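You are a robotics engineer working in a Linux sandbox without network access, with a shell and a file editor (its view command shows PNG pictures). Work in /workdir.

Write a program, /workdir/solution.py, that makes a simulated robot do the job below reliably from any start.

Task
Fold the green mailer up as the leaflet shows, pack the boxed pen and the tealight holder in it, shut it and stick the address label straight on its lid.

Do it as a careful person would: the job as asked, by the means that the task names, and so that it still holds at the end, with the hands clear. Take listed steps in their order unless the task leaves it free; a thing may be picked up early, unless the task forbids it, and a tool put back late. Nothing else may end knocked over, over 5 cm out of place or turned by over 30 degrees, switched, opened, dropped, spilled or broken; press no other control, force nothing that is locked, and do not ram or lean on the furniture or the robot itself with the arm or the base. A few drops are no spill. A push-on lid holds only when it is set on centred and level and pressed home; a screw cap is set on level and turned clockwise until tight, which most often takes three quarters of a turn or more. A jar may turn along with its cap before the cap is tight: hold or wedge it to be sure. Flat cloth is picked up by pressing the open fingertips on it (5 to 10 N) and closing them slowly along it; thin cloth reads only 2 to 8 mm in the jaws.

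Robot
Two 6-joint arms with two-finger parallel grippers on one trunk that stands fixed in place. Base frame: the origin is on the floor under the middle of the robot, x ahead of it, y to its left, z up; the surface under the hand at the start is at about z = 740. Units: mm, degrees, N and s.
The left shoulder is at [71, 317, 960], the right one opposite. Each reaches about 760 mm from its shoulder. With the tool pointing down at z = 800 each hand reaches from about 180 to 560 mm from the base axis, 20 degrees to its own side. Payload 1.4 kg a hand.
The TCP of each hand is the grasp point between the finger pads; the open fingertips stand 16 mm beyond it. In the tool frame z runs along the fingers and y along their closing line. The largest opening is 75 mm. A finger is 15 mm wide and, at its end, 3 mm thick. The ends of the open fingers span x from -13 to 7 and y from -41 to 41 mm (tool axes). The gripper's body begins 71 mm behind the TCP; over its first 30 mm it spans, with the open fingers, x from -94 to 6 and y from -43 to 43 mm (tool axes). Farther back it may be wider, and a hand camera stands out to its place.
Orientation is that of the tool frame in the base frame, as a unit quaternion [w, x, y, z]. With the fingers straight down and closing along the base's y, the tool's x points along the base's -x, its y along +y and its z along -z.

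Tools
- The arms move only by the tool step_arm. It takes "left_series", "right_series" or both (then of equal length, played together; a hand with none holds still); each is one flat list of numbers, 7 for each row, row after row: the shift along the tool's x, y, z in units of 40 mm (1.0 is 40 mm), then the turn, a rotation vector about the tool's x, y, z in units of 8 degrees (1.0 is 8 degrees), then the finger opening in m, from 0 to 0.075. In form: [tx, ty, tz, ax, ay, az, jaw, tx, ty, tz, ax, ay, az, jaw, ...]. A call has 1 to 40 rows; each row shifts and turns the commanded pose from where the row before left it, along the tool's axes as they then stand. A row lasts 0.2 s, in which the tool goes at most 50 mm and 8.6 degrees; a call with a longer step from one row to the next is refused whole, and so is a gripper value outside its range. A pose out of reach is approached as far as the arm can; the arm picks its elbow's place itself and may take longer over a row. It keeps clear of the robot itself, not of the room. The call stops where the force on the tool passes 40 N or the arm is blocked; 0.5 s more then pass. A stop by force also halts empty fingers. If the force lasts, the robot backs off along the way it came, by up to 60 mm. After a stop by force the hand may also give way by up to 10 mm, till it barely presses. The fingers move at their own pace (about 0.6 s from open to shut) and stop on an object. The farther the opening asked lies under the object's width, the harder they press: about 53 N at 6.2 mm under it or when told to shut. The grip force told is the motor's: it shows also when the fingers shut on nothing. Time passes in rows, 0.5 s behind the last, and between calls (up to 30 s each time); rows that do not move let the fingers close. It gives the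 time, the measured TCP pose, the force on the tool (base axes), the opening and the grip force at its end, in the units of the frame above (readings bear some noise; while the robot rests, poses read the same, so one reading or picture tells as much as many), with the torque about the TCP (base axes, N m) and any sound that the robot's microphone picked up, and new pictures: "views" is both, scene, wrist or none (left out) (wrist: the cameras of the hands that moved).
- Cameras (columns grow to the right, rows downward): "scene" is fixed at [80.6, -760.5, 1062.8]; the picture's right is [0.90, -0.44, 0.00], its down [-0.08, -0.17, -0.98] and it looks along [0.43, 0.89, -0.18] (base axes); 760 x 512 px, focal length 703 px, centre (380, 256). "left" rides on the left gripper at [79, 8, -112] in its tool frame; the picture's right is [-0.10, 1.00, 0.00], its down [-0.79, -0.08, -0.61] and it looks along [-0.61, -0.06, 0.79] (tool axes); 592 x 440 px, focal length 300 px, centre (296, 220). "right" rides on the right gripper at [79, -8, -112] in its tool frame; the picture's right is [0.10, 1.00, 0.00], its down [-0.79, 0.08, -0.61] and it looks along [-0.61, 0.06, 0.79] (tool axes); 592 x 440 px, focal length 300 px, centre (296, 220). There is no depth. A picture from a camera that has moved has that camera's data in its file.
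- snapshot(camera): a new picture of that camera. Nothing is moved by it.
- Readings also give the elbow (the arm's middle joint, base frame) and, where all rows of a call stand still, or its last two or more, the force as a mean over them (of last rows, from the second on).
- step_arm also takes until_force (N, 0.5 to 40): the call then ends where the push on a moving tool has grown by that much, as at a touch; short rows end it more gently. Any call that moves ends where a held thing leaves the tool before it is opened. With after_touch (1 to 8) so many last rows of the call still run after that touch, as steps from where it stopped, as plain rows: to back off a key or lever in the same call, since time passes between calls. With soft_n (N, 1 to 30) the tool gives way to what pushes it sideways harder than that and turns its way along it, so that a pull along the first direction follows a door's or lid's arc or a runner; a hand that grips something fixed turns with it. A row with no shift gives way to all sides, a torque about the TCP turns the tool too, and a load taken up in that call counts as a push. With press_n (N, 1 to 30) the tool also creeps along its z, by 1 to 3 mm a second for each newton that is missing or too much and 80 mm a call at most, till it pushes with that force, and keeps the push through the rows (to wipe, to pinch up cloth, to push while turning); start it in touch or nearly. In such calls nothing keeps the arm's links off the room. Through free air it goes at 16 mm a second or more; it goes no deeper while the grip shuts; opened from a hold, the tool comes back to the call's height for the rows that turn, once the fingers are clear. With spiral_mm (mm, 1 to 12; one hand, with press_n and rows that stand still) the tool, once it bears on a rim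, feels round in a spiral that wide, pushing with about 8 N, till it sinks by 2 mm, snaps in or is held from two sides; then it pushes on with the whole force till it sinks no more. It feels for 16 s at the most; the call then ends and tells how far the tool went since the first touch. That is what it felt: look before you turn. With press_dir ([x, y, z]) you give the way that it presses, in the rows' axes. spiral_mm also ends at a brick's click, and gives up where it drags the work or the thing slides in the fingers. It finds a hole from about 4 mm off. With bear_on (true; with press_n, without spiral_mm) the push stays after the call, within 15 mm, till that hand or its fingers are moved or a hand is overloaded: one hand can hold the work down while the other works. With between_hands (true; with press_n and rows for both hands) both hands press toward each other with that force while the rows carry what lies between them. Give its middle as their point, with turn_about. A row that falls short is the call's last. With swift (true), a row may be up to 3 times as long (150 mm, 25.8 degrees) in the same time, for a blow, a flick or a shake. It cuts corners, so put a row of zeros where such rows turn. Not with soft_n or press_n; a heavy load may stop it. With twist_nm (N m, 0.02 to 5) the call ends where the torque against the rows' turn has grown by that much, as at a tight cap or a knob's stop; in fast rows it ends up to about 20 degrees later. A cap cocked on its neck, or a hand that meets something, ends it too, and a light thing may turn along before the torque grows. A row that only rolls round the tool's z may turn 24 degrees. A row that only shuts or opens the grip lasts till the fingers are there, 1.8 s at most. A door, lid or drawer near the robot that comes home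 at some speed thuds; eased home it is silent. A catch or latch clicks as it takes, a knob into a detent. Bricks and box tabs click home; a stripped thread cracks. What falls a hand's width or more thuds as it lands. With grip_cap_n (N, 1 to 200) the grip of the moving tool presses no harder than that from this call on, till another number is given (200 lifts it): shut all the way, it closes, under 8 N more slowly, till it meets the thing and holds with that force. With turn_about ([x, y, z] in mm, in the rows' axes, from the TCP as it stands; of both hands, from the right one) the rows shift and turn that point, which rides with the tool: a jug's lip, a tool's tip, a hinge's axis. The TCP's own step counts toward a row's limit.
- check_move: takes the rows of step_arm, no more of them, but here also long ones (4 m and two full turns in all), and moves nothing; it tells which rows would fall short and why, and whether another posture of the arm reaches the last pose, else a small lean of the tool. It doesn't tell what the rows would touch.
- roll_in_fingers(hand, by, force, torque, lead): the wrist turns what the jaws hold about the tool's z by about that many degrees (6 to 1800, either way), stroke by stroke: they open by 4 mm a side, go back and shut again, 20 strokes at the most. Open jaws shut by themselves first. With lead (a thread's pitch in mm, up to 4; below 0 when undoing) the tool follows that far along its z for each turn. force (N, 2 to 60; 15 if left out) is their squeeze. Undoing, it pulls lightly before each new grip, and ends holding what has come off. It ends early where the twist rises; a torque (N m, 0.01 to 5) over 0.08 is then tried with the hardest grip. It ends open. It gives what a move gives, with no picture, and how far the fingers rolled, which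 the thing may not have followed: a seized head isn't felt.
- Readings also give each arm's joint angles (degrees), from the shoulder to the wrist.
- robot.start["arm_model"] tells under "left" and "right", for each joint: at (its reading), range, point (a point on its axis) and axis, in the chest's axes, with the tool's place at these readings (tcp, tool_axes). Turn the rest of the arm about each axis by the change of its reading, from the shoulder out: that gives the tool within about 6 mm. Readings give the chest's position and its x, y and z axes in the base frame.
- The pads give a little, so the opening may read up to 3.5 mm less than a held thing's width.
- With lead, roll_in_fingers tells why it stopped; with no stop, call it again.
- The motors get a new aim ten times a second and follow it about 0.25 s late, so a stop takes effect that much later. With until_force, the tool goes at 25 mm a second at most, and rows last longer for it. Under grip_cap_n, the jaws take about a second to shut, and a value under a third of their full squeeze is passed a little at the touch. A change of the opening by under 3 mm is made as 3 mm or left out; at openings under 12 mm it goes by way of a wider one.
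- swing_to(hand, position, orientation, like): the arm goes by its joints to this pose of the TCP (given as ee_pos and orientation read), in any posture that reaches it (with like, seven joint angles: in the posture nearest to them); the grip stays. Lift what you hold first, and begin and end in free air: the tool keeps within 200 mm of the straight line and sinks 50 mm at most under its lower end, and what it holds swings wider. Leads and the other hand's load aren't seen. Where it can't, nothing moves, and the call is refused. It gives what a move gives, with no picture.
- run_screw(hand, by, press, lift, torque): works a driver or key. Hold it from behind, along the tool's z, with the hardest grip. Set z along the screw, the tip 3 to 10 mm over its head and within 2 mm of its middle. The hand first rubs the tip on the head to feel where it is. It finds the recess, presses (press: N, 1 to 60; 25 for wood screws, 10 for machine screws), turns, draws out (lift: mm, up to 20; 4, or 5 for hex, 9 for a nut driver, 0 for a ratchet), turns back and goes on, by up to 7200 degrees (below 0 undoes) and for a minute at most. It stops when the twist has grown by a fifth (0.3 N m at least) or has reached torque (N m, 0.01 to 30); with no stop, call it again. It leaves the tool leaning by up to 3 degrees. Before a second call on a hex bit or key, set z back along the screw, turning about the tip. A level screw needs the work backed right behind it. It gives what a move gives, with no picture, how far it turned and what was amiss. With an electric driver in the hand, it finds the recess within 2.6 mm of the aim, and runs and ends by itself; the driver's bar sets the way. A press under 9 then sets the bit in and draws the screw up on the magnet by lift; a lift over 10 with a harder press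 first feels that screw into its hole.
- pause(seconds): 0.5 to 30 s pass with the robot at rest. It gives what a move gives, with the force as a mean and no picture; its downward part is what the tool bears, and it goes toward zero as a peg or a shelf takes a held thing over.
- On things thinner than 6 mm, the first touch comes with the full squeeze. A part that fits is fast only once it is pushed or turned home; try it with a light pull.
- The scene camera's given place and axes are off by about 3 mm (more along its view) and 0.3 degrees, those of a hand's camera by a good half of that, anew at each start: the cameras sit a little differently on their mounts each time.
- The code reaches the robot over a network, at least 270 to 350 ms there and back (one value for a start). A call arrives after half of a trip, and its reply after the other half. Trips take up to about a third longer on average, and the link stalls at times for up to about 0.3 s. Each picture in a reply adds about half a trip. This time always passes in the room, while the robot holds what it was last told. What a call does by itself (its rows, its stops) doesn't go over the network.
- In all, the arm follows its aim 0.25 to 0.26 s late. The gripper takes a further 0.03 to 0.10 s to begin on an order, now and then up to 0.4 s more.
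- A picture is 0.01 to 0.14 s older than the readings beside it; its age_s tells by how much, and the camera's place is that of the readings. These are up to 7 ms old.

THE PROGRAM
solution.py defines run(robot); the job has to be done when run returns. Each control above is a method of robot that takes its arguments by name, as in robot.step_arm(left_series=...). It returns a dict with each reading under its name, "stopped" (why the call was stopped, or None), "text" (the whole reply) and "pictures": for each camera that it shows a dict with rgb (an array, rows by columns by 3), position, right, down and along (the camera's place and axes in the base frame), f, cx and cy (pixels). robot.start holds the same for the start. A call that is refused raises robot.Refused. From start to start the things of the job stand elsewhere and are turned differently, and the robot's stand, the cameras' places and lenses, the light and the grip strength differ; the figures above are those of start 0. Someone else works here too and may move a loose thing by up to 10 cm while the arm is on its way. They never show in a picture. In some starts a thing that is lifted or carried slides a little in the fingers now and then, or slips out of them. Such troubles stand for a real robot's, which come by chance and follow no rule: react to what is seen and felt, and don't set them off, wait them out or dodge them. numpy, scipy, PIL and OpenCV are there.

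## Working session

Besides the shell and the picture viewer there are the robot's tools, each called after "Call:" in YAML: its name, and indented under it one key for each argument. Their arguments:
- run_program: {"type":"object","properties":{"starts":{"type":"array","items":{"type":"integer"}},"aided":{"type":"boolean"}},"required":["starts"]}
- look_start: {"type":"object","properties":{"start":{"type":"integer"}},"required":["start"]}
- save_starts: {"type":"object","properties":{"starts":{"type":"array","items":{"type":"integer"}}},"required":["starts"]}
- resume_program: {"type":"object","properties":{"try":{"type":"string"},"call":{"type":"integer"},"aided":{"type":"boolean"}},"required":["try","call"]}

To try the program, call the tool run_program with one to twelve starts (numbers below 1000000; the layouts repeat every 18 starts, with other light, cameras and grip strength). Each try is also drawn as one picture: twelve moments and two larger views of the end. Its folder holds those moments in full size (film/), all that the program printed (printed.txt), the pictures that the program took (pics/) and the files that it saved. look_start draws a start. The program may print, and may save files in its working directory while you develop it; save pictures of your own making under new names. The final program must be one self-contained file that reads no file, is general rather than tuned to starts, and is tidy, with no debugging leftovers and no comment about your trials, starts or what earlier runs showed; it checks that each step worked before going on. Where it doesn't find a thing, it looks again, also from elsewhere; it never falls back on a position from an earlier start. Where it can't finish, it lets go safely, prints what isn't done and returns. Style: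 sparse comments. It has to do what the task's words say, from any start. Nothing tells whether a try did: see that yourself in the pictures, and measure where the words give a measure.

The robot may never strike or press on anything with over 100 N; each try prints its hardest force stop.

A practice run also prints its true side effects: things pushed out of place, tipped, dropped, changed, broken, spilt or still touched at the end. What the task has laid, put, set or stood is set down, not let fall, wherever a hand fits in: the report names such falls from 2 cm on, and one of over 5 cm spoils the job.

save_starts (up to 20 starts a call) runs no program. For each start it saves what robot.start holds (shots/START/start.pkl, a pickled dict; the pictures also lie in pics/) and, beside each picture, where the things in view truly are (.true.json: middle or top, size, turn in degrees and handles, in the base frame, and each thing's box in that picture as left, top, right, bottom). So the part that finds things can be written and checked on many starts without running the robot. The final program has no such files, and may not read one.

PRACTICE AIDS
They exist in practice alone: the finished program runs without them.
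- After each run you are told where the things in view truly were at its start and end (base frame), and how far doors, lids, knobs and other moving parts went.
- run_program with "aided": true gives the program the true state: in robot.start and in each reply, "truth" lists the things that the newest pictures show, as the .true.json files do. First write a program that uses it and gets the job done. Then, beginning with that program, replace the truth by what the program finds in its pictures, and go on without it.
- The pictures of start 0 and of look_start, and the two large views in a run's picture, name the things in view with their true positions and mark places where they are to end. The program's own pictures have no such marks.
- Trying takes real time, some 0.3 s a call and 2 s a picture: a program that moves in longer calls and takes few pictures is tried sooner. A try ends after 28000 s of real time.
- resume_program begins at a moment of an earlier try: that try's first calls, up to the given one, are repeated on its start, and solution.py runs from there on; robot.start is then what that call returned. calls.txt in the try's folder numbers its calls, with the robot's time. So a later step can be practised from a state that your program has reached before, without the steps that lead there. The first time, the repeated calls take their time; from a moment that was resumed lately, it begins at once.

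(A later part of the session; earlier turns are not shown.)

Call:
run_program:
  starts: [3,6,7,9,10,11,12,14,16,1,2,4]
  aided: true

```text
start 3: the program ran to its end; ended at 921 s after 293 calls; force stops 0; side effects: none; picture: runs/098_start3/film.png
truly, at the start (base frame, mm): green mailer middle [384.0, -3.0, 741.0], turned -75.0 degrees; boxed pen middle [456.0, 402.0, 758.0], turned -58.0 degrees; green mailer inside top [387.0, -2.0, 743.0], turned -75.0 degrees; tealight holder middle [388.0, 339.0, 759.0], turned -60.0 degrees; address label middle [360.0, -433.0, 815.0], turned -111.0 degrees; green mailer right front ear middle [326.0, -144.0, 741.0], turned to -0.0 degrees (shut 90.0, open 0.0); green mailer front wall middle [294.0, -27.0, 741.0], turned to 0.0 degrees (shut 90.0, open 0.0); green mailer right outer wall middle [418.0, -131.0, 741.0], turned to -0.0 degrees (shut 90.0, open 0.0); green mailer left inner wall middle [330.0, 198.0, 741.0], turned to 0.0 degrees (shut 90.0, open 0.0); green mailer left wall top middle [339.0, 162.0, 741.0], turned to 0.0 degrees (shut 90.0, open 0.0); green mailer right wall top middle [428.0, -168.0, 741.0], turned to 0.0 degrees (shut 90.0, open 0.0); green mailer left outer wall middle [349.0, 126.0, 741.0], turned to -0.0 degrees (shut 90.0, open 0.0); green mailer right inner wall middle [437.0, -204.0, 741.0], turned to 0.0 degrees (shut 90.0, open 0.0); green mailer left back ear middle [441.0, 138.0, 741.0], turned to 0.0 degrees (shut 90.0, open 0.0); green mailer left front ear middle [263.0, 91.0, 741.0], turned to -0.0 degrees (shut 90.0, open 0.0); green mailer right back ear middle [504.0, -96.0, 741.0], turned to 0.0 degrees (shut 90.0, open 0.0)
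truly, at the end (base frame, mm): green mailer middle [385.0, 49.0, 741.0], turned -83.0 degrees; address label middle [384.0, 29.0, 810.0], turned -85.0 degrees; label feeder middle [396.0, -448.0, 777.0], turned -112.0 degrees; order board middle [413.0, 376.0, 744.0], turned -60.0 degrees; green mailer left wall top middle [373.0, 144.0, 811.0], turned to 81.3 degrees (shut 90.0, open 0.0); green mailer left outer wall middle [372.0, 147.0, 776.0], turned to 89.7 degrees (shut 90.0, open 0.0); green mailer left inner wall middle [373.0, 140.0, 778.0], turned to 98.0 degrees (shut 90.0, open 0.0); green mailer left lid wing middle [376.0, 130.0, 783.0], turned to 103.1 degrees (shut 90.0, open 0.0); green mailer right wall top middle [397.0, -45.0, 811.0], turned to 83.0 degrees (shut 90.0, open 0.0); green mailer lid middle [385.0, 49.0, 808.0], turned to 91.3 degrees (shut 90.0, open 0.0); green mailer right front ear middle [364.0, -49.0, 775.0], turned to 89.5 degrees (shut 90.0, open 0.0); green mailer front wall middle [326.0, 42.0, 776.0], turned to 89.4 degrees (shut 90.0, open 0.0); green mailer tuck flap middle [329.0, 42.0, 775.0], turned to 88.3 degrees (shut 90.0, open 0.0); green mailer right outer wall middle [397.0, -48.0, 776.0], turned to 89.6 degrees (shut 90.0, open 0.0); green mailer right inner wall middle [396.0, -41.0, 777.0], turned to 96.3 degrees (shut 90.0, open 0.0); green mailer back wall middle [443.0, 57.0, 776.0], turned to 91.0 degrees (shut 90.0, open 0.0)
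truly, parts that move: green mailer right front ear turns from 90 (shut) to 0 (open) degrees: -0 at the start, -40 to 172 on the way, 89.5 at the end; green mailer front wall turns from 90 (shut) to 0 (open) degrees: 0 at the start, 0 to 152.7 on the way, 89.4 at the end; green mailer right outer wall turns from 90 (shut) to 0 (open) degrees: -0 at the start, -0 to 90.4 on the way, 89.6 at the end; green mailer left inner wall turns from 90 (shut) to 0 (open) degrees: 0 at the start, 0 to 102.9 on the way, 98 at the end; green mailer left wall top turns from 90 (shut) to 0 (open) degrees: 0 at the start, 0 to 99.3 on the way, 81.3 at the end; green mailer right wall top turns from 90 (shut) to 0 (open) degrees: 0 at the start, 0 to 99.4 on the way, 83 at the end; green mailer left outer wall turns from 90 (shut) to 0 (open) degrees: -0 at the start, -0.6 to 90.4 on the way, 89.7 at the end; green mailer right inner wall turns from 90 (shut) to 0 (open) degrees: 0 at the start, 0 to 99 on the way, 96.3 at the end
calls 27 89 117 154 190 212 225 261 292 293

start 6: the program ran to its end; ended at 925 s after 297 calls; force stops 2, the hardest at 40 N; side effects: none; picture: runs/098_start6/film.png
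truly, at the start (base frame, mm): green mailer middle [393.0, -124.0, 741.0], turned -71.0 degrees; boxed pen middle [396.0, 350.0, 758.0], turned 18.0 degrees; green mailer inside top [397.0, -123.0, 743.0], turned -71.0 degrees; tealight holder middle [439.0, 269.0, 759.0], turned 16.0 degrees; address label middle [424.0, -467.0, 815.0], turned -68.0 degrees; green mailer left inner wall middle [327.0, 73.0, 741.0], turned to 0.0 degrees (shut 90.0, open 0.0); green mailer left wall top middle [339.0, 38.0, 741.0], turned to 0.0 degrees (shut 90.0, open 0.0); green mailer left outer wall middle [351.0, 2.0, 741.0], turned to -0.0 degrees (shut 90.0, open 0.0); green mailer front wall middle [305.0, -154.0, 741.0], turned to 0.0 degrees (shut 90.0, open 0.0); green mailer left back ear middle [442.0, 20.0, 741.0], turned to 0.0 degrees (shut 90.0, open 0.0); green mailer left front ear middle [267.0, -38.0, 741.0], turned to -0.0 degrees (shut 90.0, open 0.0); green mailer right front ear middle [345.0, -268.0, 741.0], turned to -0.0 degrees (shut 90.0, open 0.0); order board middle [409.0, 302.0, 744.0], turned 16.0 degrees; green mailer right outer wall middle [436.0, -250.0, 741.0], turned to -0.0 degrees (shut 90.0, open 0.0); green mailer left lid wing middle [533.0, 42.0, 741.0], turned to 0.0 degrees (shut 90.0, open 0.0); green mailer back wall middle [482.0, -94.0, 741.0], turned to -0.0 degrees (shut 90.0, open 0.0)
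truly, at the end (base frame, mm): green mailer middle [432.0, 12.0, 741.0], turned -84.0 degrees; address label middle [432.0, -6.0, 810.0], turned -84.0 degrees; order board middle [414.0, 304.0, 744.0], turned 16.0 degrees; label feeder middle [460.0, -452.0, 777.0], turned -68.0 degrees; green mailer left wall top middle [422.0, 107.0, 811.0], turned to 80.3 degrees (shut 90.0, open 0.0); green mailer left outer wall middle [422.0, 110.0, 776.0], turned to 89.7 degrees (shut 90.0, open 0.0); green mailer left inner wall middle [423.0, 103.0, 778.0], turned to 99.0 degrees (shut 90.0, open 0.0); green mailer left lid wing middle [425.0, 93.0, 783.0], turned to 103.0 degrees (shut 90.0, open 0.0); green mailer right wall top middle [442.0, -83.0, 811.0], turned to 80.6 degrees (shut 90.0, open 0.0); green mailer right front ear middle [409.0, -86.0, 775.0], turned to 89.5 degrees (shut 90.0, open 0.0); green mailer right outer wall middle [442.0, -86.0, 776.0], turned to 89.7 degrees (shut 90.0, open 0.0); green mailer right inner wall middle [442.0, -79.0, 778.0], turned to 98.7 degrees (shut 90.0, open 0.0); green mailer lid middle [433.0, 12.0, 808.0], turned to 91.3 degrees (shut 90.0, open 0.0); green mailer front wall middle [373.0, 6.0, 776.0], turned to 89.4 degrees (shut 90.0, open 0.0); green mailer tuck flap middle [376.0, 6.0, 775.0], turned to 88.3 degrees (shut 90.0, open 0.0); green mailer back wall middle [490.0, 18.0, 776.0], turned to 91.0 degrees (shut 90.0, open 0.0)
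truly, parts that move: green mailer left inner wall turns from 90 (shut) to 0 (open) degrees: 0 at the start, -0.2 to 106.8 on the way, 99 at the end; green mailer left wall top turns from 90 (shut) to 0 (open) degrees: 0 at the start, -0.3 to 99.6 on the way, 80.3 at the end; green mailer left outer wall turns from 90 (shut) to 0 (open) degrees: -0 at the start, -1.5 to 90.4 on the way, 89.7 at the end; green mailer front wall turns from 90 (shut) to 0 (open) degrees: 0 at the start, 0 to 151.3 on the way, 89.4 at the end; green mailer left back ear turns from 90 (shut) to 0 (open) degrees: 0 at the start, -35.7 to 170.2 on the way, 89.5 at the end; green mailer left front ear turns from 90 (shut) to 0 (open) degrees: -0 at the start, -34.7 to 171.7 on the way, 89.5 at the end; green mailer right front ear turns from 90 (shut) to 0 (open) degrees: -0 at the start, -35.3 to 172 on the way, 89.5 at the end; green mailer right outer wall turns from 90 (shut) to 0 (open) degrees: -0 at the start, -0 to 90.4 on the way, 89.7 at the end
Trouble: stopped in row 21 (left hand): the force on the tool passed its limit 
Trouble: stopped in row 12 (left hand): the force on the tool passed its limit 
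calls 27 64 95 132 166 187 203 239 296 297

start 7: the program ran to its end; ended at 943 s after 306 calls; force stops 0; side effects: none; picture: runs/098_start7/film.png
truly, at the start (base frame, mm): green mailer middle [405.0, -99.0, 741.0], turned -61.0 degrees; boxed pen middle [473.0, 287.0, 758.0], turned 134.0 degrees; green mailer inside top [408.0, -97.0, 743.0], turned -61.0 degrees; tealight holder middle [526.0, 363.0, 759.0], turned 132.0 degrees; address label middle [321.0, -441.0, 815.0], turned -96.0 degrees; green mailer left inner wall middle [304.0, 83.0, 741.0], turned to 0.0 degrees (shut 90.0, open 0.0); green mailer front wall middle [323.0, -145.0, 741.0], turned to 0.0 degrees (shut 90.0, open 0.0); green mailer left wall top middle [322.0, 50.0, 741.0], turned to 0.0 degrees (shut 90.0, open 0.0); green mailer left outer wall middle [340.0, 17.0, 741.0], turned to -0.0 degrees (shut 90.0, open 0.0); green mailer left front ear middle [265.0, -38.0, 741.0], turned to -0.0 degrees (shut 90.0, open 0.0); green mailer left back ear middle [426.0, 52.0, 741.0], turned to 0.0 degrees (shut 90.0, open 0.0); green mailer right front ear middle [383.0, -250.0, 741.0], turned to -0.0 degrees (shut 90.0, open 0.0); green mailer right outer wall middle [470.0, -215.0, 741.0], turned to -0.0 degrees (shut 90.0, open 0.0); green mailer back wall middle [487.0, -54.0, 741.0], turned to -0.0 degrees (shut 90.0, open 0.0); green mailer left lid wing middle [512.0, 90.0, 741.0], turned to 0.0 degrees (shut 90.0, open 0.0); green mailer right wall top middle [488.0, -249.0, 741.0], turned to 0.0 degrees (shut 90.0, open 0.0)
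truly, at the end (base frame, mm): green mailer middle [390.0, 48.0, 741.0], turned -85.0 degrees; address label middle [391.0, 25.0, 810.0], turned -87.0 degrees; label feeder middle [361.0, -445.0, 777.0], turned -96.0 degrees; green mailer left wall top middle [381.0, 142.0, 811.0], turned to 80.7 degrees (shut 90.0, open 0.0); green mailer left outer wall middle [381.0, 146.0, 776.0], turned to 89.7 degrees (shut 90.0, open 0.0); green mailer left inner wall middle [382.0, 139.0, 778.0], turned to 98.6 degrees (shut 90.0, open 0.0); green mailer left lid wing middle [384.0, 129.0, 783.0], turned to 103.1 degrees (shut 90.0, open 0.0); order board middle [510.0, 321.0, 744.0], turned 132.0 degrees; green mailer lid middle [391.0, 48.0, 808.0], turned to 91.4 degrees (shut 90.0, open 0.0); green mailer right wall top middle [399.0, -47.0, 811.0], turned to 79.9 degrees (shut 90.0, open 0.0); green mailer front wall middle [331.0, 42.0, 776.0], turned to 89.4 degrees (shut 90.0, open 0.0); green mailer tuck flap middle [334.0, 42.0, 775.0], turned to 88.3 degrees (shut 90.0, open 0.0); green mailer right front ear middle [366.0, -50.0, 775.0], turned to 89.5 degrees (shut 90.0, open 0.0); green mailer right outer wall middle [399.0, -50.0, 776.0], turned to 89.7 degrees (shut 90.0, open 0.0); green mailer right inner wall middle [399.0, -43.0, 778.0], turned to 99.4 degrees (shut 90.0, open 0.0); green mailer back wall middle [448.0, 53.0, 776.0], turned to 90.9 degrees (shut 90.0, open 0.0)
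truly, parts that move: green mailer left inner wall turns from 90 (shut) to 0 (open) degrees: 0 at the start, 0 to 111.1 on the way, 98.6 at the end; green mailer front wall turns from 90 (shut) to 0 (open) degrees: 0 at the start, 0 to 151.1 on the way, 89.4 at the end; green mailer left wall top turns from 90 (shut) to 0 (open) degrees: 0 at the start, 0 to 99.4 on the way, 80.7 at the end; green mailer left outer wall turns from 90 (shut) to 0 (open) degrees: -0 at the start, -0.9 to 90.4 on the way, 89.7 at the end; green mailer left front ear turns from 90 (shut) to 0 (open) degrees: -0 at the start, -33.8 to 167.1 on the way, 89.5 at the end; green mailer left back ear turns from 90 (shut) to 0 (open) degrees: 0 at the start, -35.5 to 171.4 on the way, 89.5 at the end; green mailer right front ear turns from 90 (shut) to 0 (open) degrees: -0 at the start, -34.7 to 172 on the way, 89.5 at the end; green mailer right outer wall turns from 90 (shut) to 0 (open) degrees: -0 at the start, -0 to 90.4 on the way, 89.7 at the end
Trouble: the left hand has not got the ear
calls 27 95 130 167 198 221 233 270 305 306

start 9: the program ran to its end; ended at 945 s after 295 calls; force stops 0; side effects: none; picture: runs/098_start9/film.png
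truly, at the start (base frame, mm): green mailer middle [417.0, -16.0, 741.0], turned -117.0 degrees; boxed pen middle [621.0, 412.0, 758.0], turned -131.0 degrees; green mailer inside top [421.0, -18.0, 743.0], turned -117.0 degrees; tealight holder middle [541.0, 458.0, 759.0], turned -133.0 degrees; address label middle [436.0, -338.0, 815.0], turned -69.0 degrees; green mailer right outer wall middle [356.0, -134.0, 741.0], turned to -0.0 degrees (shut 90.0, open 0.0); green mailer right front ear middle [280.0, -82.0, 741.0], turned to -0.0 degrees (shut 90.0, open 0.0); green mailer right wall top middle [339.0, -168.0, 741.0], turned to 0.0 degrees (shut 90.0, open 0.0); green mailer left front ear middle [391.0, 134.0, 741.0], turned to -0.0 degrees (shut 90.0, open 0.0); green mailer right inner wall middle [321.0, -201.0, 741.0], turned to 0.0 degrees (shut 90.0, open 0.0); green mailer front wall middle [334.0, 27.0, 741.0], turned to 0.0 degrees (shut 90.0, open 0.0); green mailer right back ear middle [443.0, -166.0, 741.0], turned to 0.0 degrees (shut 90.0, open 0.0); green mailer left wall top middle [496.0, 135.0, 741.0], turned to 0.0 degrees (shut 90.0, open 0.0); green mailer left outer wall middle [478.0, 102.0, 741.0], turned to -0.0 degrees (shut 90.0, open 0.0); green mailer left inner wall middle [513.0, 168.0, 741.0], turned to 0.0 degrees (shut 90.0, open 0.0); green mailer back wall middle [500.0, -59.0, 741.0], turned to -0.0 degrees (shut 90.0, open 0.0)
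truly, at the end (base frame, mm): green mailer middle [391.0, 82.0, 741.0], turned -79.0 degrees; address label middle [393.0, 63.0, 810.0], turned -81.0 degrees; green mailer left wall top middle [372.0, 175.0, 811.0], turned to 84.0 degrees (shut 90.0, open 0.0); green mailer left outer wall middle [371.0, 178.0, 776.0], turned to 89.6 degrees (shut 90.0, open 0.0); label feeder middle [473.0, -324.0, 777.0], turned -68.0 degrees; green mailer left inner wall middle [373.0, 171.0, 777.0], turned to 95.4 degrees (shut 90.0, open 0.0); green mailer left lid wing middle [376.0, 161.0, 783.0], turned to 103.1 degrees (shut 90.0, open 0.0); green mailer lid middle [391.0, 82.0, 808.0], turned to 91.3 degrees (shut 90.0, open 0.0); green mailer front wall middle [332.0, 70.0, 776.0], turned to 89.3 degrees (shut 90.0, open 0.0); green mailer tuck flap middle [335.0, 71.0, 775.0], turned to 88.4 degrees (shut 90.0, open 0.0); green mailer back wall middle [448.0, 93.0, 776.0], turned to 91.0 degrees (shut 90.0, open 0.0); order board middle [584.0, 446.0, 744.0], turned -133.0 degrees; green mailer right wall top middle [409.0, -12.0, 811.0], turned to 81.5 degrees (shut 90.0, open 0.0); green mailer right outer wall middle [410.0, -15.0, 776.0], turned to 89.7 degrees (shut 90.0, open 0.0); green mailer right inner wall middle [409.0, -8.0, 778.0], turned to 97.8 degrees (shut 90.0, open 0.0)
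truly, parts that move: green mailer right outer wall turns from 90 (shut) to 0 (open) degrees: -0 at the start, -0.2 to 90.4 on the way, 89.7 at the end; green mailer right front ear turns from 90 (shut) to 0 (open) degrees: -0 at the start, -37.5 to 172 on the way, 89.5 at the end; green mailer right wall top turns from 90 (shut) to 0 (open) degrees: 0 at the start, 0 to 99.5 on the way, 81.5 at the end; green mailer left front ear turns from 90 (shut) to 0 (open) degrees: -0 at the start, -38.1 to 172 on the way, 89.5 at the end; green mailer right inner wall turns from 90 (shut) to 0 (open) degrees: 0 at the start, 0 to 104.6 on the way, 97.8 at the end; green mailer front wall turns from 90 (shut) to 0 (open) degrees: 0 at the start, 0 to 152 on the way, 89.3 at the end; green mailer right back ear turns from 90 (shut) to 0 (open) degrees: 0 at the start, -37.3 to 172 on the way, 89.5 at the end; green mailer left wall top turns from 90 (shut) to 0 (open) degrees: 0 at the start, 0 to 99.5 on the way, 84 at the end
calls 26 80 111 148 185 211 227 263 294 295

start 10: the program ran to its end; ended at 537 s after 133 calls; force stops 1, the hardest at 46 N; side effects: none; picture: runs/098_start10/film.png
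truly, at the start (base frame, mm): green mailer middle [293.0, -54.0, 741.0], turned -74.0 degrees; boxed pen middle [465.0, 404.0, 758.0], turned -6.0 degrees; green mailer inside top [296.0, -53.0, 743.0], turned -74.0 degrees; tealight holder middle [472.0, 312.0, 759.0], turned -8.0 degrees; address label middle [244.0, -358.0, 815.0], turned -105.0 degrees; green mailer right outer wall middle [329.0, -182.0, 741.0], turned to -0.0 degrees (shut 90.0, open 0.0); green mailer right wall top middle [340.0, -218.0, 741.0], turned to 0.0 degrees (shut 90.0, open 0.0); green mailer right front ear middle [237.0, -196.0, 741.0], turned to -0.0 degrees (shut 90.0, open 0.0); green mailer right back ear middle [415.0, -145.0, 741.0], turned to 0.0 degrees (shut 90.0, open 0.0); green mailer left back ear middle [348.0, 88.0, 741.0], turned to 0.0 degrees (shut 90.0, open 0.0); green mailer left inner wall middle [235.0, 146.0, 741.0], turned to 0.0 degrees (shut 90.0, open 0.0); green mailer right inner wall middle [350.0, -254.0, 741.0], turned to 0.0 degrees (shut 90.0, open 0.0); green mailer front wall middle [203.0, -80.0, 741.0], turned to 0.0 degrees (shut 90.0, open 0.0); green mailer back wall middle [383.0, -28.0, 741.0], turned to -0.0 degrees (shut 90.0, open 0.0); green mailer left wall top middle [245.0, 110.0, 741.0], turned to 0.0 degrees (shut 90.0, open 0.0); green mailer left lid wing middle [440.0, 105.0, 741.0], turned to 0.0 degrees (shut 90.0, open 0.0)
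truly, at the end (base frame, mm): green mailer middle [429.0, -27.0, 741.0], turned -89.0 degrees; boxed pen middle [465.0, 404.0, 758.0], turned -6.0 degrees; green mailer inside top [433.0, -27.0, 743.0], turned -89.0 degrees; tealight holder middle [472.0, 312.0, 759.0], turned -8.0 degrees; address label middle [249.0, -367.0, 815.0], turned -112.0 degrees; label feeder middle [286.0, -382.0, 777.0], turned -112.0 degrees; order board middle [458.0, 354.0, 744.0], turned -8.0 degrees; green mailer right inner wall middle [432.0, -235.0, 742.0], turned to 0.0 degrees (shut 90.0, open 0.0); green mailer right front ear middle [363.0, -149.0, 773.0], turned to 0.2 degrees (shut 90.0, open 0.0); green mailer right wall top middle [431.0, -198.0, 742.0], turned to 0.0 degrees (shut 90.0, open 0.0); green mailer left inner wall middle [427.0, 181.0, 742.0], turned to 0.5 degrees (shut 90.0, open 0.0); green mailer right outer wall middle [431.0, -160.0, 742.0], turned to 0.3 degrees (shut 90.0, open 0.0); green mailer left front ear middle [360.0, 93.0, 773.0], turned to -0.1 degrees (shut 90.0, open 0.0); green mailer left wall top middle [428.0, 144.0, 742.0], turned to 0.6 degrees (shut 90.0, open 0.0); green mailer right lid wing middle [541.0, -139.0, 857.0], turned to 0.1 degrees (shut 90.0, open 0.0); green mailer right back ear middle [504.0, -148.0, 772.0], turned to -1.0 degrees (shut 90.0, open 0.0)
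truly, parts that move: green mailer right outer wall turns from 90 (shut) to 0 (open) degrees: -0 at the start, -0.2 to 0.3 on the way, 0.3 at the end; green mailer right wall top turns from 90 (shut) to 0 (open) degrees: 0 at the start, 0 to 0 on the way, 0 at the end; green mailer right front ear turns from 90 (shut) to 0 (open) degrees: -0 at the start, -0 to 0.2 on the way, 0.2 at the end; green mailer right back ear turns from 90 (shut) to 0 (open) degrees: 0 at the start, -1.1 to 0.1 on the way, -1 at the end; green mailer left back ear turns from 90 (shut) to 0 (open) degrees: 0 at the start, -35.8 to 49.6 on the way, -1.3 at the end; green mailer left inner wall turns from 90 (shut) to 0 (open) degrees: 0 at the start, 0 to 0.6 on the way, 0.5 at the end; green mailer right inner wall turns from 90 (shut) to 0 (open) degrees: 0 at the start, 0 to 0.1 on the way, 0 at the end; green mailer front wall turns from 90 (shut) to 0 (open) degrees: 0 at the start, 0 to 127.5 on the way, 73.7 at the end
Trouble: the front wall did not stay up
Trouble: stopped in row 2 (right hand): the force on the tool passed its limit 
Trouble: the right hand has not got the wall
Trouble: the right hand has not got the wall
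Trouble: the right hand has not got the wall
Trouble: the right hand has not got the wall
ERROR in fold the first side wall @133 Failed() 
calls 25 48 101

start 11: the program ran to its end; ended at 873 s after 281 calls; force stops 0; side effects: none; picture: runs/098_start11/film.png
truly, at the start (base frame, mm): green mailer middle [393.0, -164.0, 741.0], turned -57.0 degrees; boxed pen middle [536.0, 209.0, 758.0], turned -145.0 degrees; green mailer inside top [396.0, -162.0, 743.0], turned -57.0 degrees; tealight holder middle [470.0, 273.0, 759.0], turned -147.0 degrees; address label middle [280.0, -463.0, 815.0], turned -92.0 degrees; green mailer left inner wall middle [280.0, 11.0, 741.0], turned to 0.0 degrees (shut 90.0, open 0.0); green mailer left wall top middle [300.0, -21.0, 741.0], turned to 0.0 degrees (shut 90.0, open 0.0); green mailer left back ear middle [405.0, -13.0, 741.0], turned to 0.0 degrees (shut 90.0, open 0.0); green mailer left outer wall middle [321.0, -53.0, 741.0], turned to -0.0 degrees (shut 90.0, open 0.0); green mailer left front ear middle [250.0, -112.0, 741.0], turned to -0.0 degrees (shut 90.0, open 0.0); green mailer front wall middle [314.0, -215.0, 741.0], turned to 0.0 degrees (shut 90.0, open 0.0); green mailer left lid wing middle [488.0, 31.0, 741.0], turned to 0.0 degrees (shut 90.0, open 0.0); order board middle [508.0, 251.0, 744.0], turned -147.0 degrees; green mailer right front ear middle [381.0, -316.0, 741.0], turned to -0.0 degrees (shut 90.0, open 0.0); green mailer back wall middle [472.0, -114.0, 741.0], turned to -0.0 degrees (shut 90.0, open 0.0); green mailer right outer wall middle [465.0, -276.0, 741.0], turned to -0.0 degrees (shut 90.0, open 0.0)
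truly, at the end (base frame, mm): green mailer middle [366.0, -14.0, 741.0], turned -94.0 degrees; address label middle [366.0, -34.0, 810.0], turned -91.0 degrees; label feeder middle [320.0, -465.0, 777.0], turned -92.0 degrees; green mailer right wall top middle [360.0, -109.0, 811.0], turned to 79.6 degrees (shut 90.0, open 0.0); green mailer right outer wall middle [359.0, -112.0, 776.0], turned to 89.7 degrees (shut 90.0, open 0.0); green mailer right inner wall middle [360.0, -105.0, 778.0], turned to 99.7 degrees (shut 90.0, open 0.0); green mailer left wall top middle [373.0, 81.0, 811.0], turned to 83.2 degrees (shut 90.0, open 0.0); order board middle [508.0, 251.0, 744.0], turned -147.0 degrees; green mailer left outer wall middle [373.0, 84.0, 776.0], turned to 89.6 degrees (shut 90.0, open 0.0); green mailer left inner wall middle [373.0, 77.0, 777.0], turned to 96.1 degrees (shut 90.0, open 0.0); green mailer left lid wing middle [373.0, 67.0, 783.0], turned to 103.1 degrees (shut 90.0, open 0.0); green mailer lid middle [367.0, -14.0, 808.0], turned to 91.4 degrees (shut 90.0, open 0.0); green mailer front wall middle [307.0, -10.0, 776.0], turned to 89.4 degrees (shut 90.0, open 0.0); green mailer tuck flap middle [310.0, -10.0, 775.0], turned to 88.3 degrees (shut 90.0, open 0.0); green mailer back wall middle [425.0, -18.0, 776.0], turned to 90.9 degrees (shut 90.0, open 0.0)
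truly, parts that move: green mailer left inner wall turns from 90 (shut) to 0 (open) degrees: 0 at the start, 0 to 110.2 on the way, 96.1 at the end; green mailer left wall top turns from 90 (shut) to 0 (open) degrees: 0 at the start, 0 to 98.7 on the way, 83.2 at the end; green mailer left back ear turns from 90 (shut) to 0 (open) degrees: 0 at the start, -36.2 to 171.2 on the way, 89.5 at the end; green mailer left outer wall turns from 90 (shut) to 0 (open) degrees: -0 at the start, -0.1 to 90.4 on the way, 89.6 at the end; green mailer left front ear turns from 90 (shut) to 0 (open) degrees: -0 at the start, -35.7 to 172 on the way, 89.5 at the end; green mailer front wall turns from 90 (shut) to 0 (open) degrees: 0 at the start, 0 to 151.6 on the way, 89.4 at the end; green mailer left lid wing turns from 90 (shut) to 0 (open) degrees: 0 at the start, -1 to 172 on the way, 103.1 at the end; green mailer right front ear turns from 90 (shut) to 0 (open) degrees: -0 at the start, -36.3 to 171.9 on the way, 89.5 at the end
calls 27 69 99 138 176 201 211 247 280 281

start 12: the program ran to its end; ended at 930 s after 306 calls; force stops 0; side effects: none; picture: runs/098_start12/film.png
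truly, at the start (base frame, mm): green mailer middle [382.0, -54.0, 741.0], turned -66.0 degrees; boxed pen middle [489.0, 251.0, 758.0], turned -166.0 degrees; green mailer inside top [386.0, -53.0, 743.0], turned -66.0 degrees; tealight holder middle [451.0, 335.0, 759.0], turned -168.0 degrees; address label middle [368.0, -435.0, 815.0], turned -89.0 degrees; green mailer front wall middle [296.0, -92.0, 741.0], turned to 0.0 degrees (shut 90.0, open 0.0); green mailer right front ear middle [346.0, -203.0, 741.0], turned to -0.0 degrees (shut 90.0, open 0.0); green mailer right outer wall middle [435.0, -176.0, 741.0], turned to -0.0 degrees (shut 90.0, open 0.0); green mailer left front ear middle [249.0, 20.0, 741.0], turned to -0.0 degrees (shut 90.0, open 0.0); green mailer right wall top middle [451.0, -211.0, 741.0], turned to 0.0 degrees (shut 90.0, open 0.0); green mailer back wall middle [468.0, -17.0, 741.0], turned to -0.0 degrees (shut 90.0, open 0.0); green mailer left outer wall middle [328.0, 67.0, 741.0], turned to -0.0 degrees (shut 90.0, open 0.0); green mailer right inner wall middle [466.0, -245.0, 741.0], turned to 0.0 degrees (shut 90.0, open 0.0); green mailer right back ear middle [515.0, -128.0, 741.0], turned to 0.0 degrees (shut 90.0, open 0.0); green mailer left wall top middle [313.0, 102.0, 741.0], turned to 0.0 degrees (shut 90.0, open 0.0); green mailer left back ear middle [417.0, 94.0, 741.0], turned to 0.0 degrees (shut 90.0, open 0.0)
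truly, at the end (base frame, mm): green mailer middle [373.0, -12.0, 741.0], turned -93.0 degrees; address label middle [371.0, -33.0, 810.0], turned -89.0 degrees; label feeder middle [408.0, -435.0, 777.0], turned -89.0 degrees; green mailer right wall top middle [368.0, -107.0, 811.0], turned to 81.0 degrees (shut 90.0, open 0.0); order board middle [482.0, 300.0, 744.0], turned -168.0 degrees; green mailer right front ear middle [335.0, -106.0, 775.0], turned to 89.5 degrees (shut 90.0, open 0.0); green mailer right outer wall middle [368.0, -111.0, 776.0], turned to 89.7 degrees (shut 90.0, open 0.0); green mailer right inner wall middle [368.0, -104.0, 778.0], turned to 98.3 degrees (shut 90.0, open 0.0); green mailer left wall top middle [377.0, 83.0, 811.0], turned to 81.3 degrees (shut 90.0, open 0.0); green mailer left outer wall middle [378.0, 86.0, 776.0], turned to 89.7 degrees (shut 90.0, open 0.0); green mailer left inner wall middle [377.0, 79.0, 778.0], turned to 98.0 degrees (shut 90.0, open 0.0); green mailer left lid wing middle [378.0, 69.0, 783.0], turned to 103.1 degrees (shut 90.0, open 0.0); green mailer lid middle [373.0, -12.0, 808.0], turned to 91.4 degrees (shut 90.0, open 0.0); green mailer front wall middle [314.0, -10.0, 776.0], turned to 89.4 degrees (shut 90.0, open 0.0); green mailer tuck flap middle [317.0, -10.0, 775.0], turned to 88.2 degrees (shut 90.0, open 0.0); green mailer back wall middle [431.0, -15.0, 776.0], turned to 90.9 degrees (shut 90.0, open 0.0)
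truly, parts that move: green mailer front wall turns from 90 (shut) to 0 (open) degrees: 0 at the start, 0 to 152 on the way, 89.4 at the end; green mailer right front ear turns from 90 (shut) to 0 (open) degrees: -0 at the start, -37.3 to 172 on the way, 89.5 at the end; green mailer right outer wall turns from 90 (shut) to 0 (open) degrees: -0 at the start, -1.9 to 90.4 on the way, 89.7 at the end; green mailer left front ear turns from 90 (shut) to 0 (open) degrees: -0 at the start, -36.7 to 172 on the way, 89.5 at the end; green mailer right wall top turns from 90 (shut) to 0 (open) degrees: 0 at the start, -1 to 99.4 on the way, 81 at the end; green mailer back wall turns from 90 (shut) to 0 (open) degrees: -0 at the start, -0 to 141.7 on the way, 90.9 at the end; green mailer left outer wall turns from 90 (shut) to 0 (open) degrees: -0 at the start, -0.1 to 90.4 on the way, 89.7 at the end; green mailer right inner wall turns from 90 (shut) to 0 (open) degrees: 0 at the start, -0.9 to 100 on the way, 98.3 at the end
calls 26 96 127 166 201 224 238 274 305 306

start 14: the program ran to its end; ended at 908 s after 299 calls; force stops 0; side effects: none; picture: runs/098_start14/film.png
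truly, at the start (base frame, mm): green mailer middle [432.0, -72.0, 741.0], turned -42.0 degrees; boxed pen middle [437.0, 371.0, 758.0], turned -12.0 degrees; green mailer inside top [435.0, -69.0, 743.0], turned -42.0 degrees; tealight holder middle [434.0, 278.0, 759.0], turned -14.0 degrees; address label middle [373.0, -443.0, 815.0], turned -67.0 degrees; green mailer front wall middle [370.0, -142.0, 741.0], turned to 0.0 degrees (shut 90.0, open 0.0); green mailer right front ear middle [461.0, -222.0, 741.0], turned to -0.0 degrees (shut 90.0, open 0.0); green mailer left front ear middle [281.0, -60.0, 741.0], turned to -0.0 degrees (shut 90.0, open 0.0); green mailer left inner wall middle [277.0, 67.0, 741.0], turned to 0.0 degrees (shut 90.0, open 0.0); green mailer left wall top middle [305.0, 42.0, 741.0], turned to -0.0 degrees (shut 90.0, open 0.0); green mailer left back ear middle [404.0, 77.0, 741.0], turned to 0.0 degrees (shut 90.0, open 0.0); green mailer left outer wall middle [333.0, 16.0, 741.0], turned to -0.0 degrees (shut 90.0, open 0.0); green mailer right outer wall middle [532.0, -161.0, 741.0], turned to -0.0 degrees (shut 90.0, open 0.0); green mailer right wall top middle [560.0, -186.0, 741.0], turned to 0.0 degrees (shut 90.0, open 0.0); green mailer left lid wing middle [472.0, 141.0, 741.0], turned to 0.0 degrees (shut 90.0, open 0.0); label feeder middle [410.0, -428.0, 777.0], turned -67.0 degrees
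truly, at the end (base frame, mm): green mailer middle [401.0, 28.0, 741.0], turned -88.0 degrees; address label middle [400.0, 11.0, 810.0], turned -89.0 degrees; label feeder middle [409.0, -428.0, 777.0], turned -67.0 degrees; order board middle [427.0, 324.0, 744.0], turned -13.0 degrees; green mailer left wall top middle [397.0, 123.0, 811.0], turned to 80.3 degrees (shut 90.0, open 0.0); green mailer left outer wall middle [397.0, 127.0, 776.0], turned to 89.7 degrees (shut 90.0, open 0.0); green mailer left inner wall middle [398.0, 120.0, 778.0], turned to 99.1 degrees (shut 90.0, open 0.0); green mailer left lid wing middle [399.0, 109.0, 783.0], turned to 103.1 degrees (shut 90.0, open 0.0); green mailer right wall top middle [405.0, -67.0, 811.0], turned to 84.2 degrees (shut 90.0, open 0.0); green mailer right front ear middle [372.0, -68.0, 775.0], turned to 89.5 degrees (shut 90.0, open 0.0); green mailer right outer wall middle [405.0, -70.0, 776.0], turned to 89.6 degrees (shut 90.0, open 0.0); green mailer right inner wall middle [405.0, -63.0, 777.0], turned to 95.2 degrees (shut 90.0, open 0.0); green mailer lid middle [402.0, 28.0, 808.0], turned to 91.3 degrees (shut 90.0, open 0.0); green mailer front wall middle [342.0, 26.0, 776.0], turned to 89.4 degrees (shut 90.0, open 0.0); green mailer tuck flap middle [345.0, 26.0, 775.0], turned to 88.3 degrees (shut 90.0, open 0.0); green mailer back wall middle [460.0, 31.0, 776.0], turned to 91.0 degrees (shut 90.0, open 0.0)
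truly, parts that move: green mailer front wall turns from 90 (shut) to 0 (open) degrees: 0 at the start, 0 to 152.2 on the way, 89.4 at the end; green mailer right front ear turns from 90 (shut) to 0 (open) degrees: -0 at the start, -37.4 to 172 on the way, 89.5 at the end; green mailer left front ear turns from 90 (shut) to 0 (open) degrees: -0 at the start, -37.8 to 171.6 on the way, 89.5 at the end; green mailer left inner wall turns from 90 (shut) to 0 (open) degrees: 0 at the start, 0 to 102.6 on the way, 99.1 at the end; green mailer left wall top turns from 90 (shut) to 0 (open) degrees: -0 at the start, -0 to 99.6 on the way, 80.3 at the end; green mailer left back ear turns from 90 (shut) to 0 (open) degrees: 0 at the start, -32 to 172 on the way, 89.5 at the end; green mailer left outer wall turns from 90 (shut) to 0 (open) degrees: -0 at the start, -0.5 to 90.4 on the way, 89.7 at the end; green mailer right outer wall turns from 90 (shut) to 0 (open) degrees: -0 at the start, -0 to 90.4 on the way, 89.6 at the end
Trouble: stopped in row 17 (left hand): the arm was blocked; the commanded pose
calls 26 72 108 146 185 210 226 263 298 299

start 16: the program ran to its end; ended at 876 s after 277 calls; force stops 0; side effects: none; picture: runs/098_start16/film.png
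truly, at the start (base frame, mm): green mailer middle [319.0, 113.0, 741.0], turned -69.0 degrees; boxed pen middle [517.0, 512.0, 758.0], turned -32.0 degrees; green mailer inside top [323.0, 115.0, 743.0], turned -69.0 degrees; tealight holder middle [483.0, 427.0, 759.0], turned -34.0 degrees; address label middle [341.0, -307.0, 815.0], turned -94.0 degrees; green mailer right front ear middle [277.0, -33.0, 741.0], turned to -0.0 degrees (shut 90.0, open 0.0); green mailer right outer wall middle [367.0, -11.0, 741.0], turned to -0.0 degrees (shut 90.0, open 0.0); green mailer front wall middle [232.0, 80.0, 741.0], turned to 0.0 degrees (shut 90.0, open 0.0); green mailer right wall top middle [381.0, -46.0, 741.0], turned to 0.0 degrees (shut 90.0, open 0.0); green mailer right inner wall middle [394.0, -81.0, 741.0], turned to 0.0 degrees (shut 90.0, open 0.0); green mailer right back ear middle [449.0, 33.0, 741.0], turned to 0.0 degrees (shut 90.0, open 0.0); green mailer back wall middle [407.0, 147.0, 741.0], turned to -0.0 degrees (shut 90.0, open 0.0); green mailer left front ear middle [190.0, 194.0, 741.0], turned to -0.0 degrees (shut 90.0, open 0.0); green mailer left outer wall middle [272.0, 238.0, 741.0], turned to -0.0 degrees (shut 90.0, open 0.0); green mailer right lid wing middle [533.0, 75.0, 741.0], turned to 0.0 degrees (shut 90.0, open 0.0); label feeder middle [381.0, -310.0, 777.0], turned -94.0 degrees
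truly, at the end (base frame, mm): green mailer middle [386.0, 69.0, 741.0], turned -77.0 degrees; address label middle [392.0, 49.0, 810.0], turned -78.0 degrees; label feeder middle [381.0, -310.0, 777.0], turned -94.0 degrees; green mailer left wall top middle [364.0, 162.0, 811.0], turned to 81.8 degrees (shut 90.0, open 0.0); green mailer left outer wall middle [364.0, 165.0, 776.0], turned to 89.7 degrees (shut 90.0, open 0.0); green mailer left inner wall middle [365.0, 158.0, 778.0], turned to 97.6 degrees (shut 90.0, open 0.0); green mailer left lid wing middle [369.0, 148.0, 783.0], turned to 103.1 degrees (shut 90.0, open 0.0); order board middle [489.0, 471.0, 744.0], turned -34.0 degrees; green mailer lid middle [387.0, 69.0, 808.0], turned to 91.4 degrees (shut 90.0, open 0.0); green mailer front wall middle [329.0, 55.0, 776.0], turned to 89.4 degrees (shut 90.0, open 0.0); green mailer tuck flap middle [332.0, 56.0, 775.0], turned to 88.2 degrees (shut 90.0, open 0.0); green mailer back wall middle [443.0, 83.0, 776.0], turned to 90.9 degrees (shut 90.0, open 0.0); green mailer right wall top middle [408.0, -24.0, 811.0], turned to 80.5 degrees (shut 90.0, open 0.0); green mailer right front ear middle [376.0, -31.0, 775.0], turned to 89.5 degrees (shut 90.0, open 0.0); green mailer right outer wall middle [409.0, -27.0, 776.0], turned to 89.7 degrees (shut 90.0, open 0.0); green mailer right inner wall middle [407.0, -20.0, 778.0], turned to 98.8 degrees (shut 90.0, open 0.0)
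truly, parts that move: green mailer right front ear turns from 90 (shut) to 0 (open) degrees: -0 at the start, -38.9 to 172 on the way, 89.5 at the end; green mailer right outer wall turns from 90 (shut) to 0 (open) degrees: -0 at the start, -0.3 to 90.4 on the way, 89.7 at the end; green mailer front wall turns from 90 (shut) to 0 (open) degrees: 0 at the start, -0.1 to 152.4 on the way, 89.4 at the end; green mailer right wall top turns from 90 (shut) to 0 (open) degrees: 0 at the start, 0 to 99.2 on the way, 80.5 at the end; green mailer right inner wall turns from 90 (shut) to 0 (open) degrees: 0 at the start, 0 to 111 on the way, 98.8 at the end; green mailer right back ear turns from 90 (shut) to 0 (open) degrees: 0 at the start, -1 to 168.5 on the way, 89.5 at the end; green mailer back wall turns from 90 (shut) to 0 (open) degrees: -0 at the start, -0 to 142 on the way, 90.9 at the end; green mailer left front ear turns from 90 (shut) to 0 (open) degrees: -0 at the start, -39.3 to 172 on the way, 89.5 at the end
calls 25 52 92 131 168 194 208 244 276 277

start 1: the program ran to its end; ended at 754 s after 217 calls; force stops 0; side effects: none; picture: runs/098_start1/film.png
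truly, at the start (base frame, mm): green mailer middle [294.0, -56.0, 741.0], turned -93.0 degrees; boxed pen middle [269.0, 392.0, 758.0], turned 54.0 degrees; green mailer inside top [298.0, -57.0, 743.0], turned -93.0 degrees; tealight holder middle [353.0, 352.0, 759.0], turned 52.0 degrees; address label middle [275.0, -364.0, 815.0], turned -118.0 degrees; green mailer left inner wall middle [303.0, 151.0, 741.0], turned to 0.0 degrees (shut 90.0, open 0.0); green mailer left wall top middle [301.0, 114.0, 741.0], turned to 0.0 degrees (shut 90.0, open 0.0); green mailer left outer wall middle [300.0, 76.0, 741.0], turned to -0.0 degrees (shut 90.0, open 0.0); green mailer front wall middle [201.0, -52.0, 741.0], turned to 0.0 degrees (shut 90.0, open 0.0); green mailer left back ear middle [391.0, 61.0, 741.0], turned to 0.0 degrees (shut 90.0, open 0.0); green mailer right outer wall middle [288.0, -189.0, 741.0], turned to -0.0 degrees (shut 90.0, open 0.0); green mailer right front ear middle [196.0, -173.0, 741.0], turned to -0.0 degrees (shut 90.0, open 0.0); green mailer back wall middle [387.0, -61.0, 741.0], turned to -0.0 degrees (shut 90.0, open 0.0); green mailer right wall top middle [286.0, -227.0, 741.0], turned to 0.0 degrees (shut 90.0, open 0.0); green mailer left front ear middle [207.0, 69.0, 741.0], turned to -0.0 degrees (shut 90.0, open 0.0); green mailer right back ear middle [380.0, -182.0, 741.0], turned to 0.0 degrees (shut 90.0, open 0.0)
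truly, at the end (base frame, mm): green mailer middle [422.0, 70.0, 741.0], turned -84.0 degrees; boxed pen middle [269.0, 392.0, 758.0], turned 54.0 degrees; green mailer inside top [426.0, 71.0, 743.0], turned -84.0 degrees; address label middle [276.0, -367.0, 815.0], turned -120.0 degrees; label feeder middle [310.0, -387.0, 777.0], turned -120.0 degrees; order board middle [309.0, 361.0, 744.0], turned 52.0 degrees; green mailer left lid wing middle [472.0, 189.0, 868.0], turned to -10.6 degrees (shut 90.0, open 0.0); green mailer left wall top middle [411.0, 165.0, 811.0], turned to 81.2 degrees (shut 90.0, open 0.0); green mailer left front ear middle [379.0, 161.0, 775.0], turned to 89.5 degrees (shut 90.0, open 0.0); green mailer left outer wall middle [411.0, 168.0, 776.0], turned to 89.7 degrees (shut 90.0, open 0.0); green mailer left inner wall middle [412.0, 161.0, 778.0], turned to 98.1 degrees (shut 90.0, open 0.0); green mailer tuck flap middle [479.0, 76.0, 956.0], turned to -0.0 degrees (shut 90.0, open 0.0); green mailer lid middle [480.0, 77.0, 868.0], turned to 0.7 degrees (shut 90.0, open 0.0); green mailer front wall middle [363.0, 64.0, 776.0], turned to 89.5 degrees (shut 90.0, open 0.0); green mailer right inner wall middle [445.0, -137.0, 743.0], turned to 0.8 degrees (shut 90.0, open 0.0); green mailer right wall top middle [440.0, -100.0, 742.0], turned to 0.8 degrees (shut 90.0, open 0.0)
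truly, parts that move: green mailer left inner wall turns from 90 (shut) to 0 (open) degrees: 0 at the start, 0 to 111 on the way, 98.1 at the end; green mailer left wall top turns from 90 (shut) to 0 (open) degrees: 0 at the start, 0 to 99.3 on the way, 81.2 at the end; green mailer left outer wall turns from 90 (shut) to 0 (open) degrees: -0 at the start, -1.9 to 90.4 on the way, 89.7 at the end; green mailer front wall turns from 90 (shut) to 0 (open) degrees: 0 at the start, 0 to 152.5 on the way, 89.5 at the end; green mailer left back ear turns from 90 (shut) to 0 (open) degrees: 0 at the start, -35.4 to 166.7 on the way, 90 at the end; green mailer right outer wall turns from 90 (shut) to 0 (open) degrees: -0 at the start, -0 to 2.2 on the way, 0 at the end; green mailer right front ear turns from 90 (shut) to 0 (open) degrees: -0 at the start, -39.4 to 172 on the way, 103.3 at the end; green mailer back wall turns from 90 (shut) to 0 (open) degrees: -0 at the start, -0 to 143.5 on the way, 89.9 at the end
Trouble: an ear does not stay in
Trouble: an ear does not stay in
Trouble: an ear does not stay in
Trouble: an ear does not stay in
ERROR in fold the second side wall @217 Failed() 
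calls 25 52 80 119

start 2: the program ran to its end; ended at 906 s after 291 calls; force stops 0; side effects: none; picture: runs/098_start2/film.png
truly, at the start (base frame, mm): green mailer middle [485.0, 122.0, 741.0], turned -62.0 degrees; boxed pen middle [605.0, 439.0, 758.0], turned -80.0 degrees; green mailer inside top [489.0, 123.0, 743.0], turned -62.0 degrees; tealight holder middle [518.0, 407.0, 759.0], turned -82.0 degrees; address label middle [456.0, -284.0, 815.0], turned -97.0 degrees; green mailer front wall middle [403.0, 77.0, 741.0], turned to 0.0 degrees (shut 90.0, open 0.0); green mailer right front ear middle [462.0, -29.0, 741.0], turned to -0.0 degrees (shut 90.0, open 0.0); green mailer left front ear middle [347.0, 185.0, 741.0], turned to -0.0 degrees (shut 90.0, open 0.0); green mailer right outer wall middle [548.0, 4.0, 741.0], turned to -0.0 degrees (shut 90.0, open 0.0); green mailer right wall top middle [566.0, -29.0, 741.0], turned to 0.0 degrees (shut 90.0, open 0.0); green mailer left inner wall middle [387.0, 305.0, 741.0], turned to 0.0 degrees (shut 90.0, open 0.0); label feeder middle [496.0, -289.0, 777.0], turned -97.0 degrees; green mailer right inner wall middle [584.0, -62.0, 741.0], turned to 0.0 degrees (shut 90.0, open 0.0); green mailer left outer wall middle [422.0, 239.0, 741.0], turned to -0.0 degrees (shut 90.0, open 0.0); green mailer left wall top middle [404.0, 272.0, 741.0], turned to 0.0 degrees (shut 90.0, open 0.0); green mailer back wall middle [568.0, 166.0, 741.0], turned to -0.0 degrees (shut 90.0, open 0.0)
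truly, at the end (base frame, mm): green mailer middle [416.0, 36.0, 741.0], turned -84.0 degrees; address label middle [416.0, 18.0, 810.0], turned -86.0 degrees; green mailer left wall top middle [407.0, 130.0, 811.0], turned to 78.4 degrees (shut 90.0, open 0.0); label feeder middle [496.0, -289.0, 777.0], turned -97.0 degrees; green mailer left outer wall middle [406.0, 134.0, 776.0], turned to 89.7 degrees (shut 90.0, open 0.0); green mailer left inner wall middle [407.0, 127.0, 778.0], turned to 100.9 degrees (shut 90.0, open 0.0); green mailer left lid wing middle [409.0, 117.0, 783.0], turned to 103.1 degrees (shut 90.0, open 0.0); green mailer right wall top middle [426.0, -59.0, 811.0], turned to 81.0 degrees (shut 90.0, open 0.0); green mailer right front ear middle [393.0, -62.0, 775.0], turned to 89.5 degrees (shut 90.0, open 0.0); green mailer lid middle [417.0, 36.0, 808.0], turned to 91.3 degrees (shut 90.0, open 0.0); green mailer front wall middle [357.0, 30.0, 776.0], turned to 89.3 degrees (shut 90.0, open 0.0); green mailer tuck flap middle [360.0, 30.0, 775.0], turned to 88.3 degrees (shut 90.0, open 0.0); green mailer right outer wall middle [426.0, -62.0, 776.0], turned to 89.7 degrees (shut 90.0, open 0.0); green mailer right inner wall middle [426.0, -55.0, 778.0], turned to 98.4 degrees (shut 90.0, open 0.0); order board middle [592.0, 418.0, 744.0], turned -65.0 degrees; green mailer back wall middle [474.0, 42.0, 776.0], turned to 91.0 degrees (shut 90.0, open 0.0)
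truly, parts that move: green mailer front wall turns from 90 (shut) to 0 (open) degrees: 0 at the start, 0 to 150.5 on the way, 89.3 at the end; green mailer right front ear turns from 90 (shut) to 0 (open) degrees: -0 at the start, -32.2 to 170.4 on the way, 89.5 at the end; green mailer left front ear turns from 90 (shut) to 0 (open) degrees: -0 at the start, -32.6 to 171.5 on the way, 89.5 at the end; green mailer right outer wall turns from 90 (shut) to 0 (open) degrees: -0 at the start, -0 to 90.4 on the way, 89.7 at the end; green mailer right wall top turns from 90 (shut) to 0 (open) degrees: 0 at the start, 0 to 99.2 on the way, 81 at the end; green mailer left inner wall turns from 90 (shut) to 0 (open) degrees: 0 at the start, -0.1 to 110.7 on the way, 100.9 at the end; green mailer right inner wall turns from 90 (shut) to 0 (open) degrees: 0 at the start, 0 to 111.2 on the way, 98.4 at the end; green mailer left outer wall turns from 90 (shut) to 0 (open) degrees: -0 at the start, -1.5 to 90.4 on the way, 89.7 at the end
calls 26 81 112 151 184 211 225 261 290 291

start 4: the program ran to its end; ended at 791 s after 252 calls; force stops 0; side effects: none; picture: runs/098_start4/film.png
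truly, at the start (base frame, mm): green mailer middle [321.0, 66.0, 741.0], turned -67.0 degrees; boxed pen middle [326.0, 496.0, 758.0], turned -36.0 degrees; green mailer inside top [325.0, 67.0, 743.0], turned -67.0 degrees; tealight holder middle [287.0, 413.0, 759.0], turned -38.0 degrees; address label middle [301.0, -356.0, 815.0], turned -84.0 degrees; green mailer front wall middle [235.0, 30.0, 741.0], turned to 0.0 degrees (shut 90.0, open 0.0); green mailer right front ear middle [283.0, -82.0, 741.0], turned to -0.0 degrees (shut 90.0, open 0.0); green mailer left back ear middle [360.0, 213.0, 741.0], turned to 0.0 degrees (shut 90.0, open 0.0); green mailer left lid wing middle [449.0, 241.0, 741.0], turned to 0.0 degrees (shut 90.0, open 0.0); green mailer right outer wall middle [373.0, -57.0, 741.0], turned to -0.0 degrees (shut 90.0, open 0.0); green mailer left inner wall middle [241.0, 258.0, 741.0], turned to 0.0 degrees (shut 90.0, open 0.0); green mailer left wall top middle [255.0, 223.0, 741.0], turned to 0.0 degrees (shut 90.0, open 0.0); green mailer right wall top middle [387.0, -92.0, 741.0], turned to 0.0 degrees (shut 90.0, open 0.0); green mailer left outer wall middle [270.0, 188.0, 741.0], turned to -0.0 degrees (shut 90.0, open 0.0); green mailer left front ear middle [190.0, 142.0, 741.0], turned to -0.0 degrees (shut 90.0, open 0.0); green mailer back wall middle [408.0, 102.0, 741.0], turned to -0.0 degrees (shut 90.0, open 0.0)
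truly, at the end (base frame, mm): green mailer middle [391.0, 84.0, 741.0], turned -78.0 degrees; address label middle [392.0, 64.0, 810.0], turned -80.0 degrees; label feeder middle [340.0, -352.0, 777.0], turned -84.0 degrees; green mailer left wall top middle [371.0, 177.0, 811.0], turned to 81.2 degrees (shut 90.0, open 0.0); order board middle [296.0, 457.0, 744.0], turned -38.0 degrees; green mailer left outer wall middle [371.0, 181.0, 776.0], turned to 89.7 degrees (shut 90.0, open 0.0); green mailer left inner wall middle [372.0, 174.0, 778.0], turned to 98.1 degrees (shut 90.0, open 0.0); green mailer left lid wing middle [376.0, 164.0, 783.0], turned to 103.1 degrees (shut 90.0, open 0.0); green mailer lid middle [391.0, 84.0, 808.0], turned to 91.3 degrees (shut 90.0, open 0.0); green mailer front wall middle [333.0, 72.0, 776.0], turned to 89.4 degrees (shut 90.0, open 0.0); green mailer tuck flap middle [336.0, 73.0, 775.0], turned to 88.3 degrees (shut 90.0, open 0.0); green mailer back wall middle [448.0, 96.0, 776.0], turned to 91.0 degrees (shut 90.0, open 0.0); green mailer right wall top middle [411.0, -9.0, 811.0], turned to 80.9 degrees (shut 90.0, open 0.0); green mailer right front ear middle [378.0, -16.0, 775.0], turned to 89.5 degrees (shut 90.0, open 0.0); green mailer right outer wall middle [411.0, -12.0, 776.0], turned to 89.7 degrees (shut 90.0, open 0.0); green mailer right inner wall middle [410.0, -5.0, 778.0], turned to 98.4 degrees (shut 90.0, open 0.0)
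truly, parts that move: green mailer front wall turns from 90 (shut) to 0 (open) degrees: 0 at the start, 0 to 150.2 on the way, 89.4 at the end; green mailer right front ear turns from 90 (shut) to 0 (open) degrees: -0 at the start, -31.8 to 171 on the way, 89.5 at the end; green mailer left back ear turns from 90 (shut) to 0 (open) degrees: 0 at the start, -35.7 to 172 on the way, 89.5 at the end; green mailer left lid wing turns from 90 (shut) to 0 (open) degrees: 0 at the start, -28 to 172 on the way, 103.1 at the end; green mailer right outer wall turns from 90 (shut) to 0 (open) degrees: -0 at the start, -1.6 to 90.4 on the way, 89.7 at the end; green mailer left inner wall turns from 90 (shut) to 0 (open) degrees: 0 at the start, 0 to 107.1 on the way, 98.1 at the end; green mailer left wall top turns from 90 (shut) to 0 (open) degrees: 0 at the start, 0 to 99.4 on the way, 81.2 at the end; green mailer right wall top turns from 90 (shut) to 0 (open) degrees: 0 at the start, -0.5 to 99.3 on the way, 80.9 at the end
calls 25 46 74 111 144 170 181 217 251 252
```

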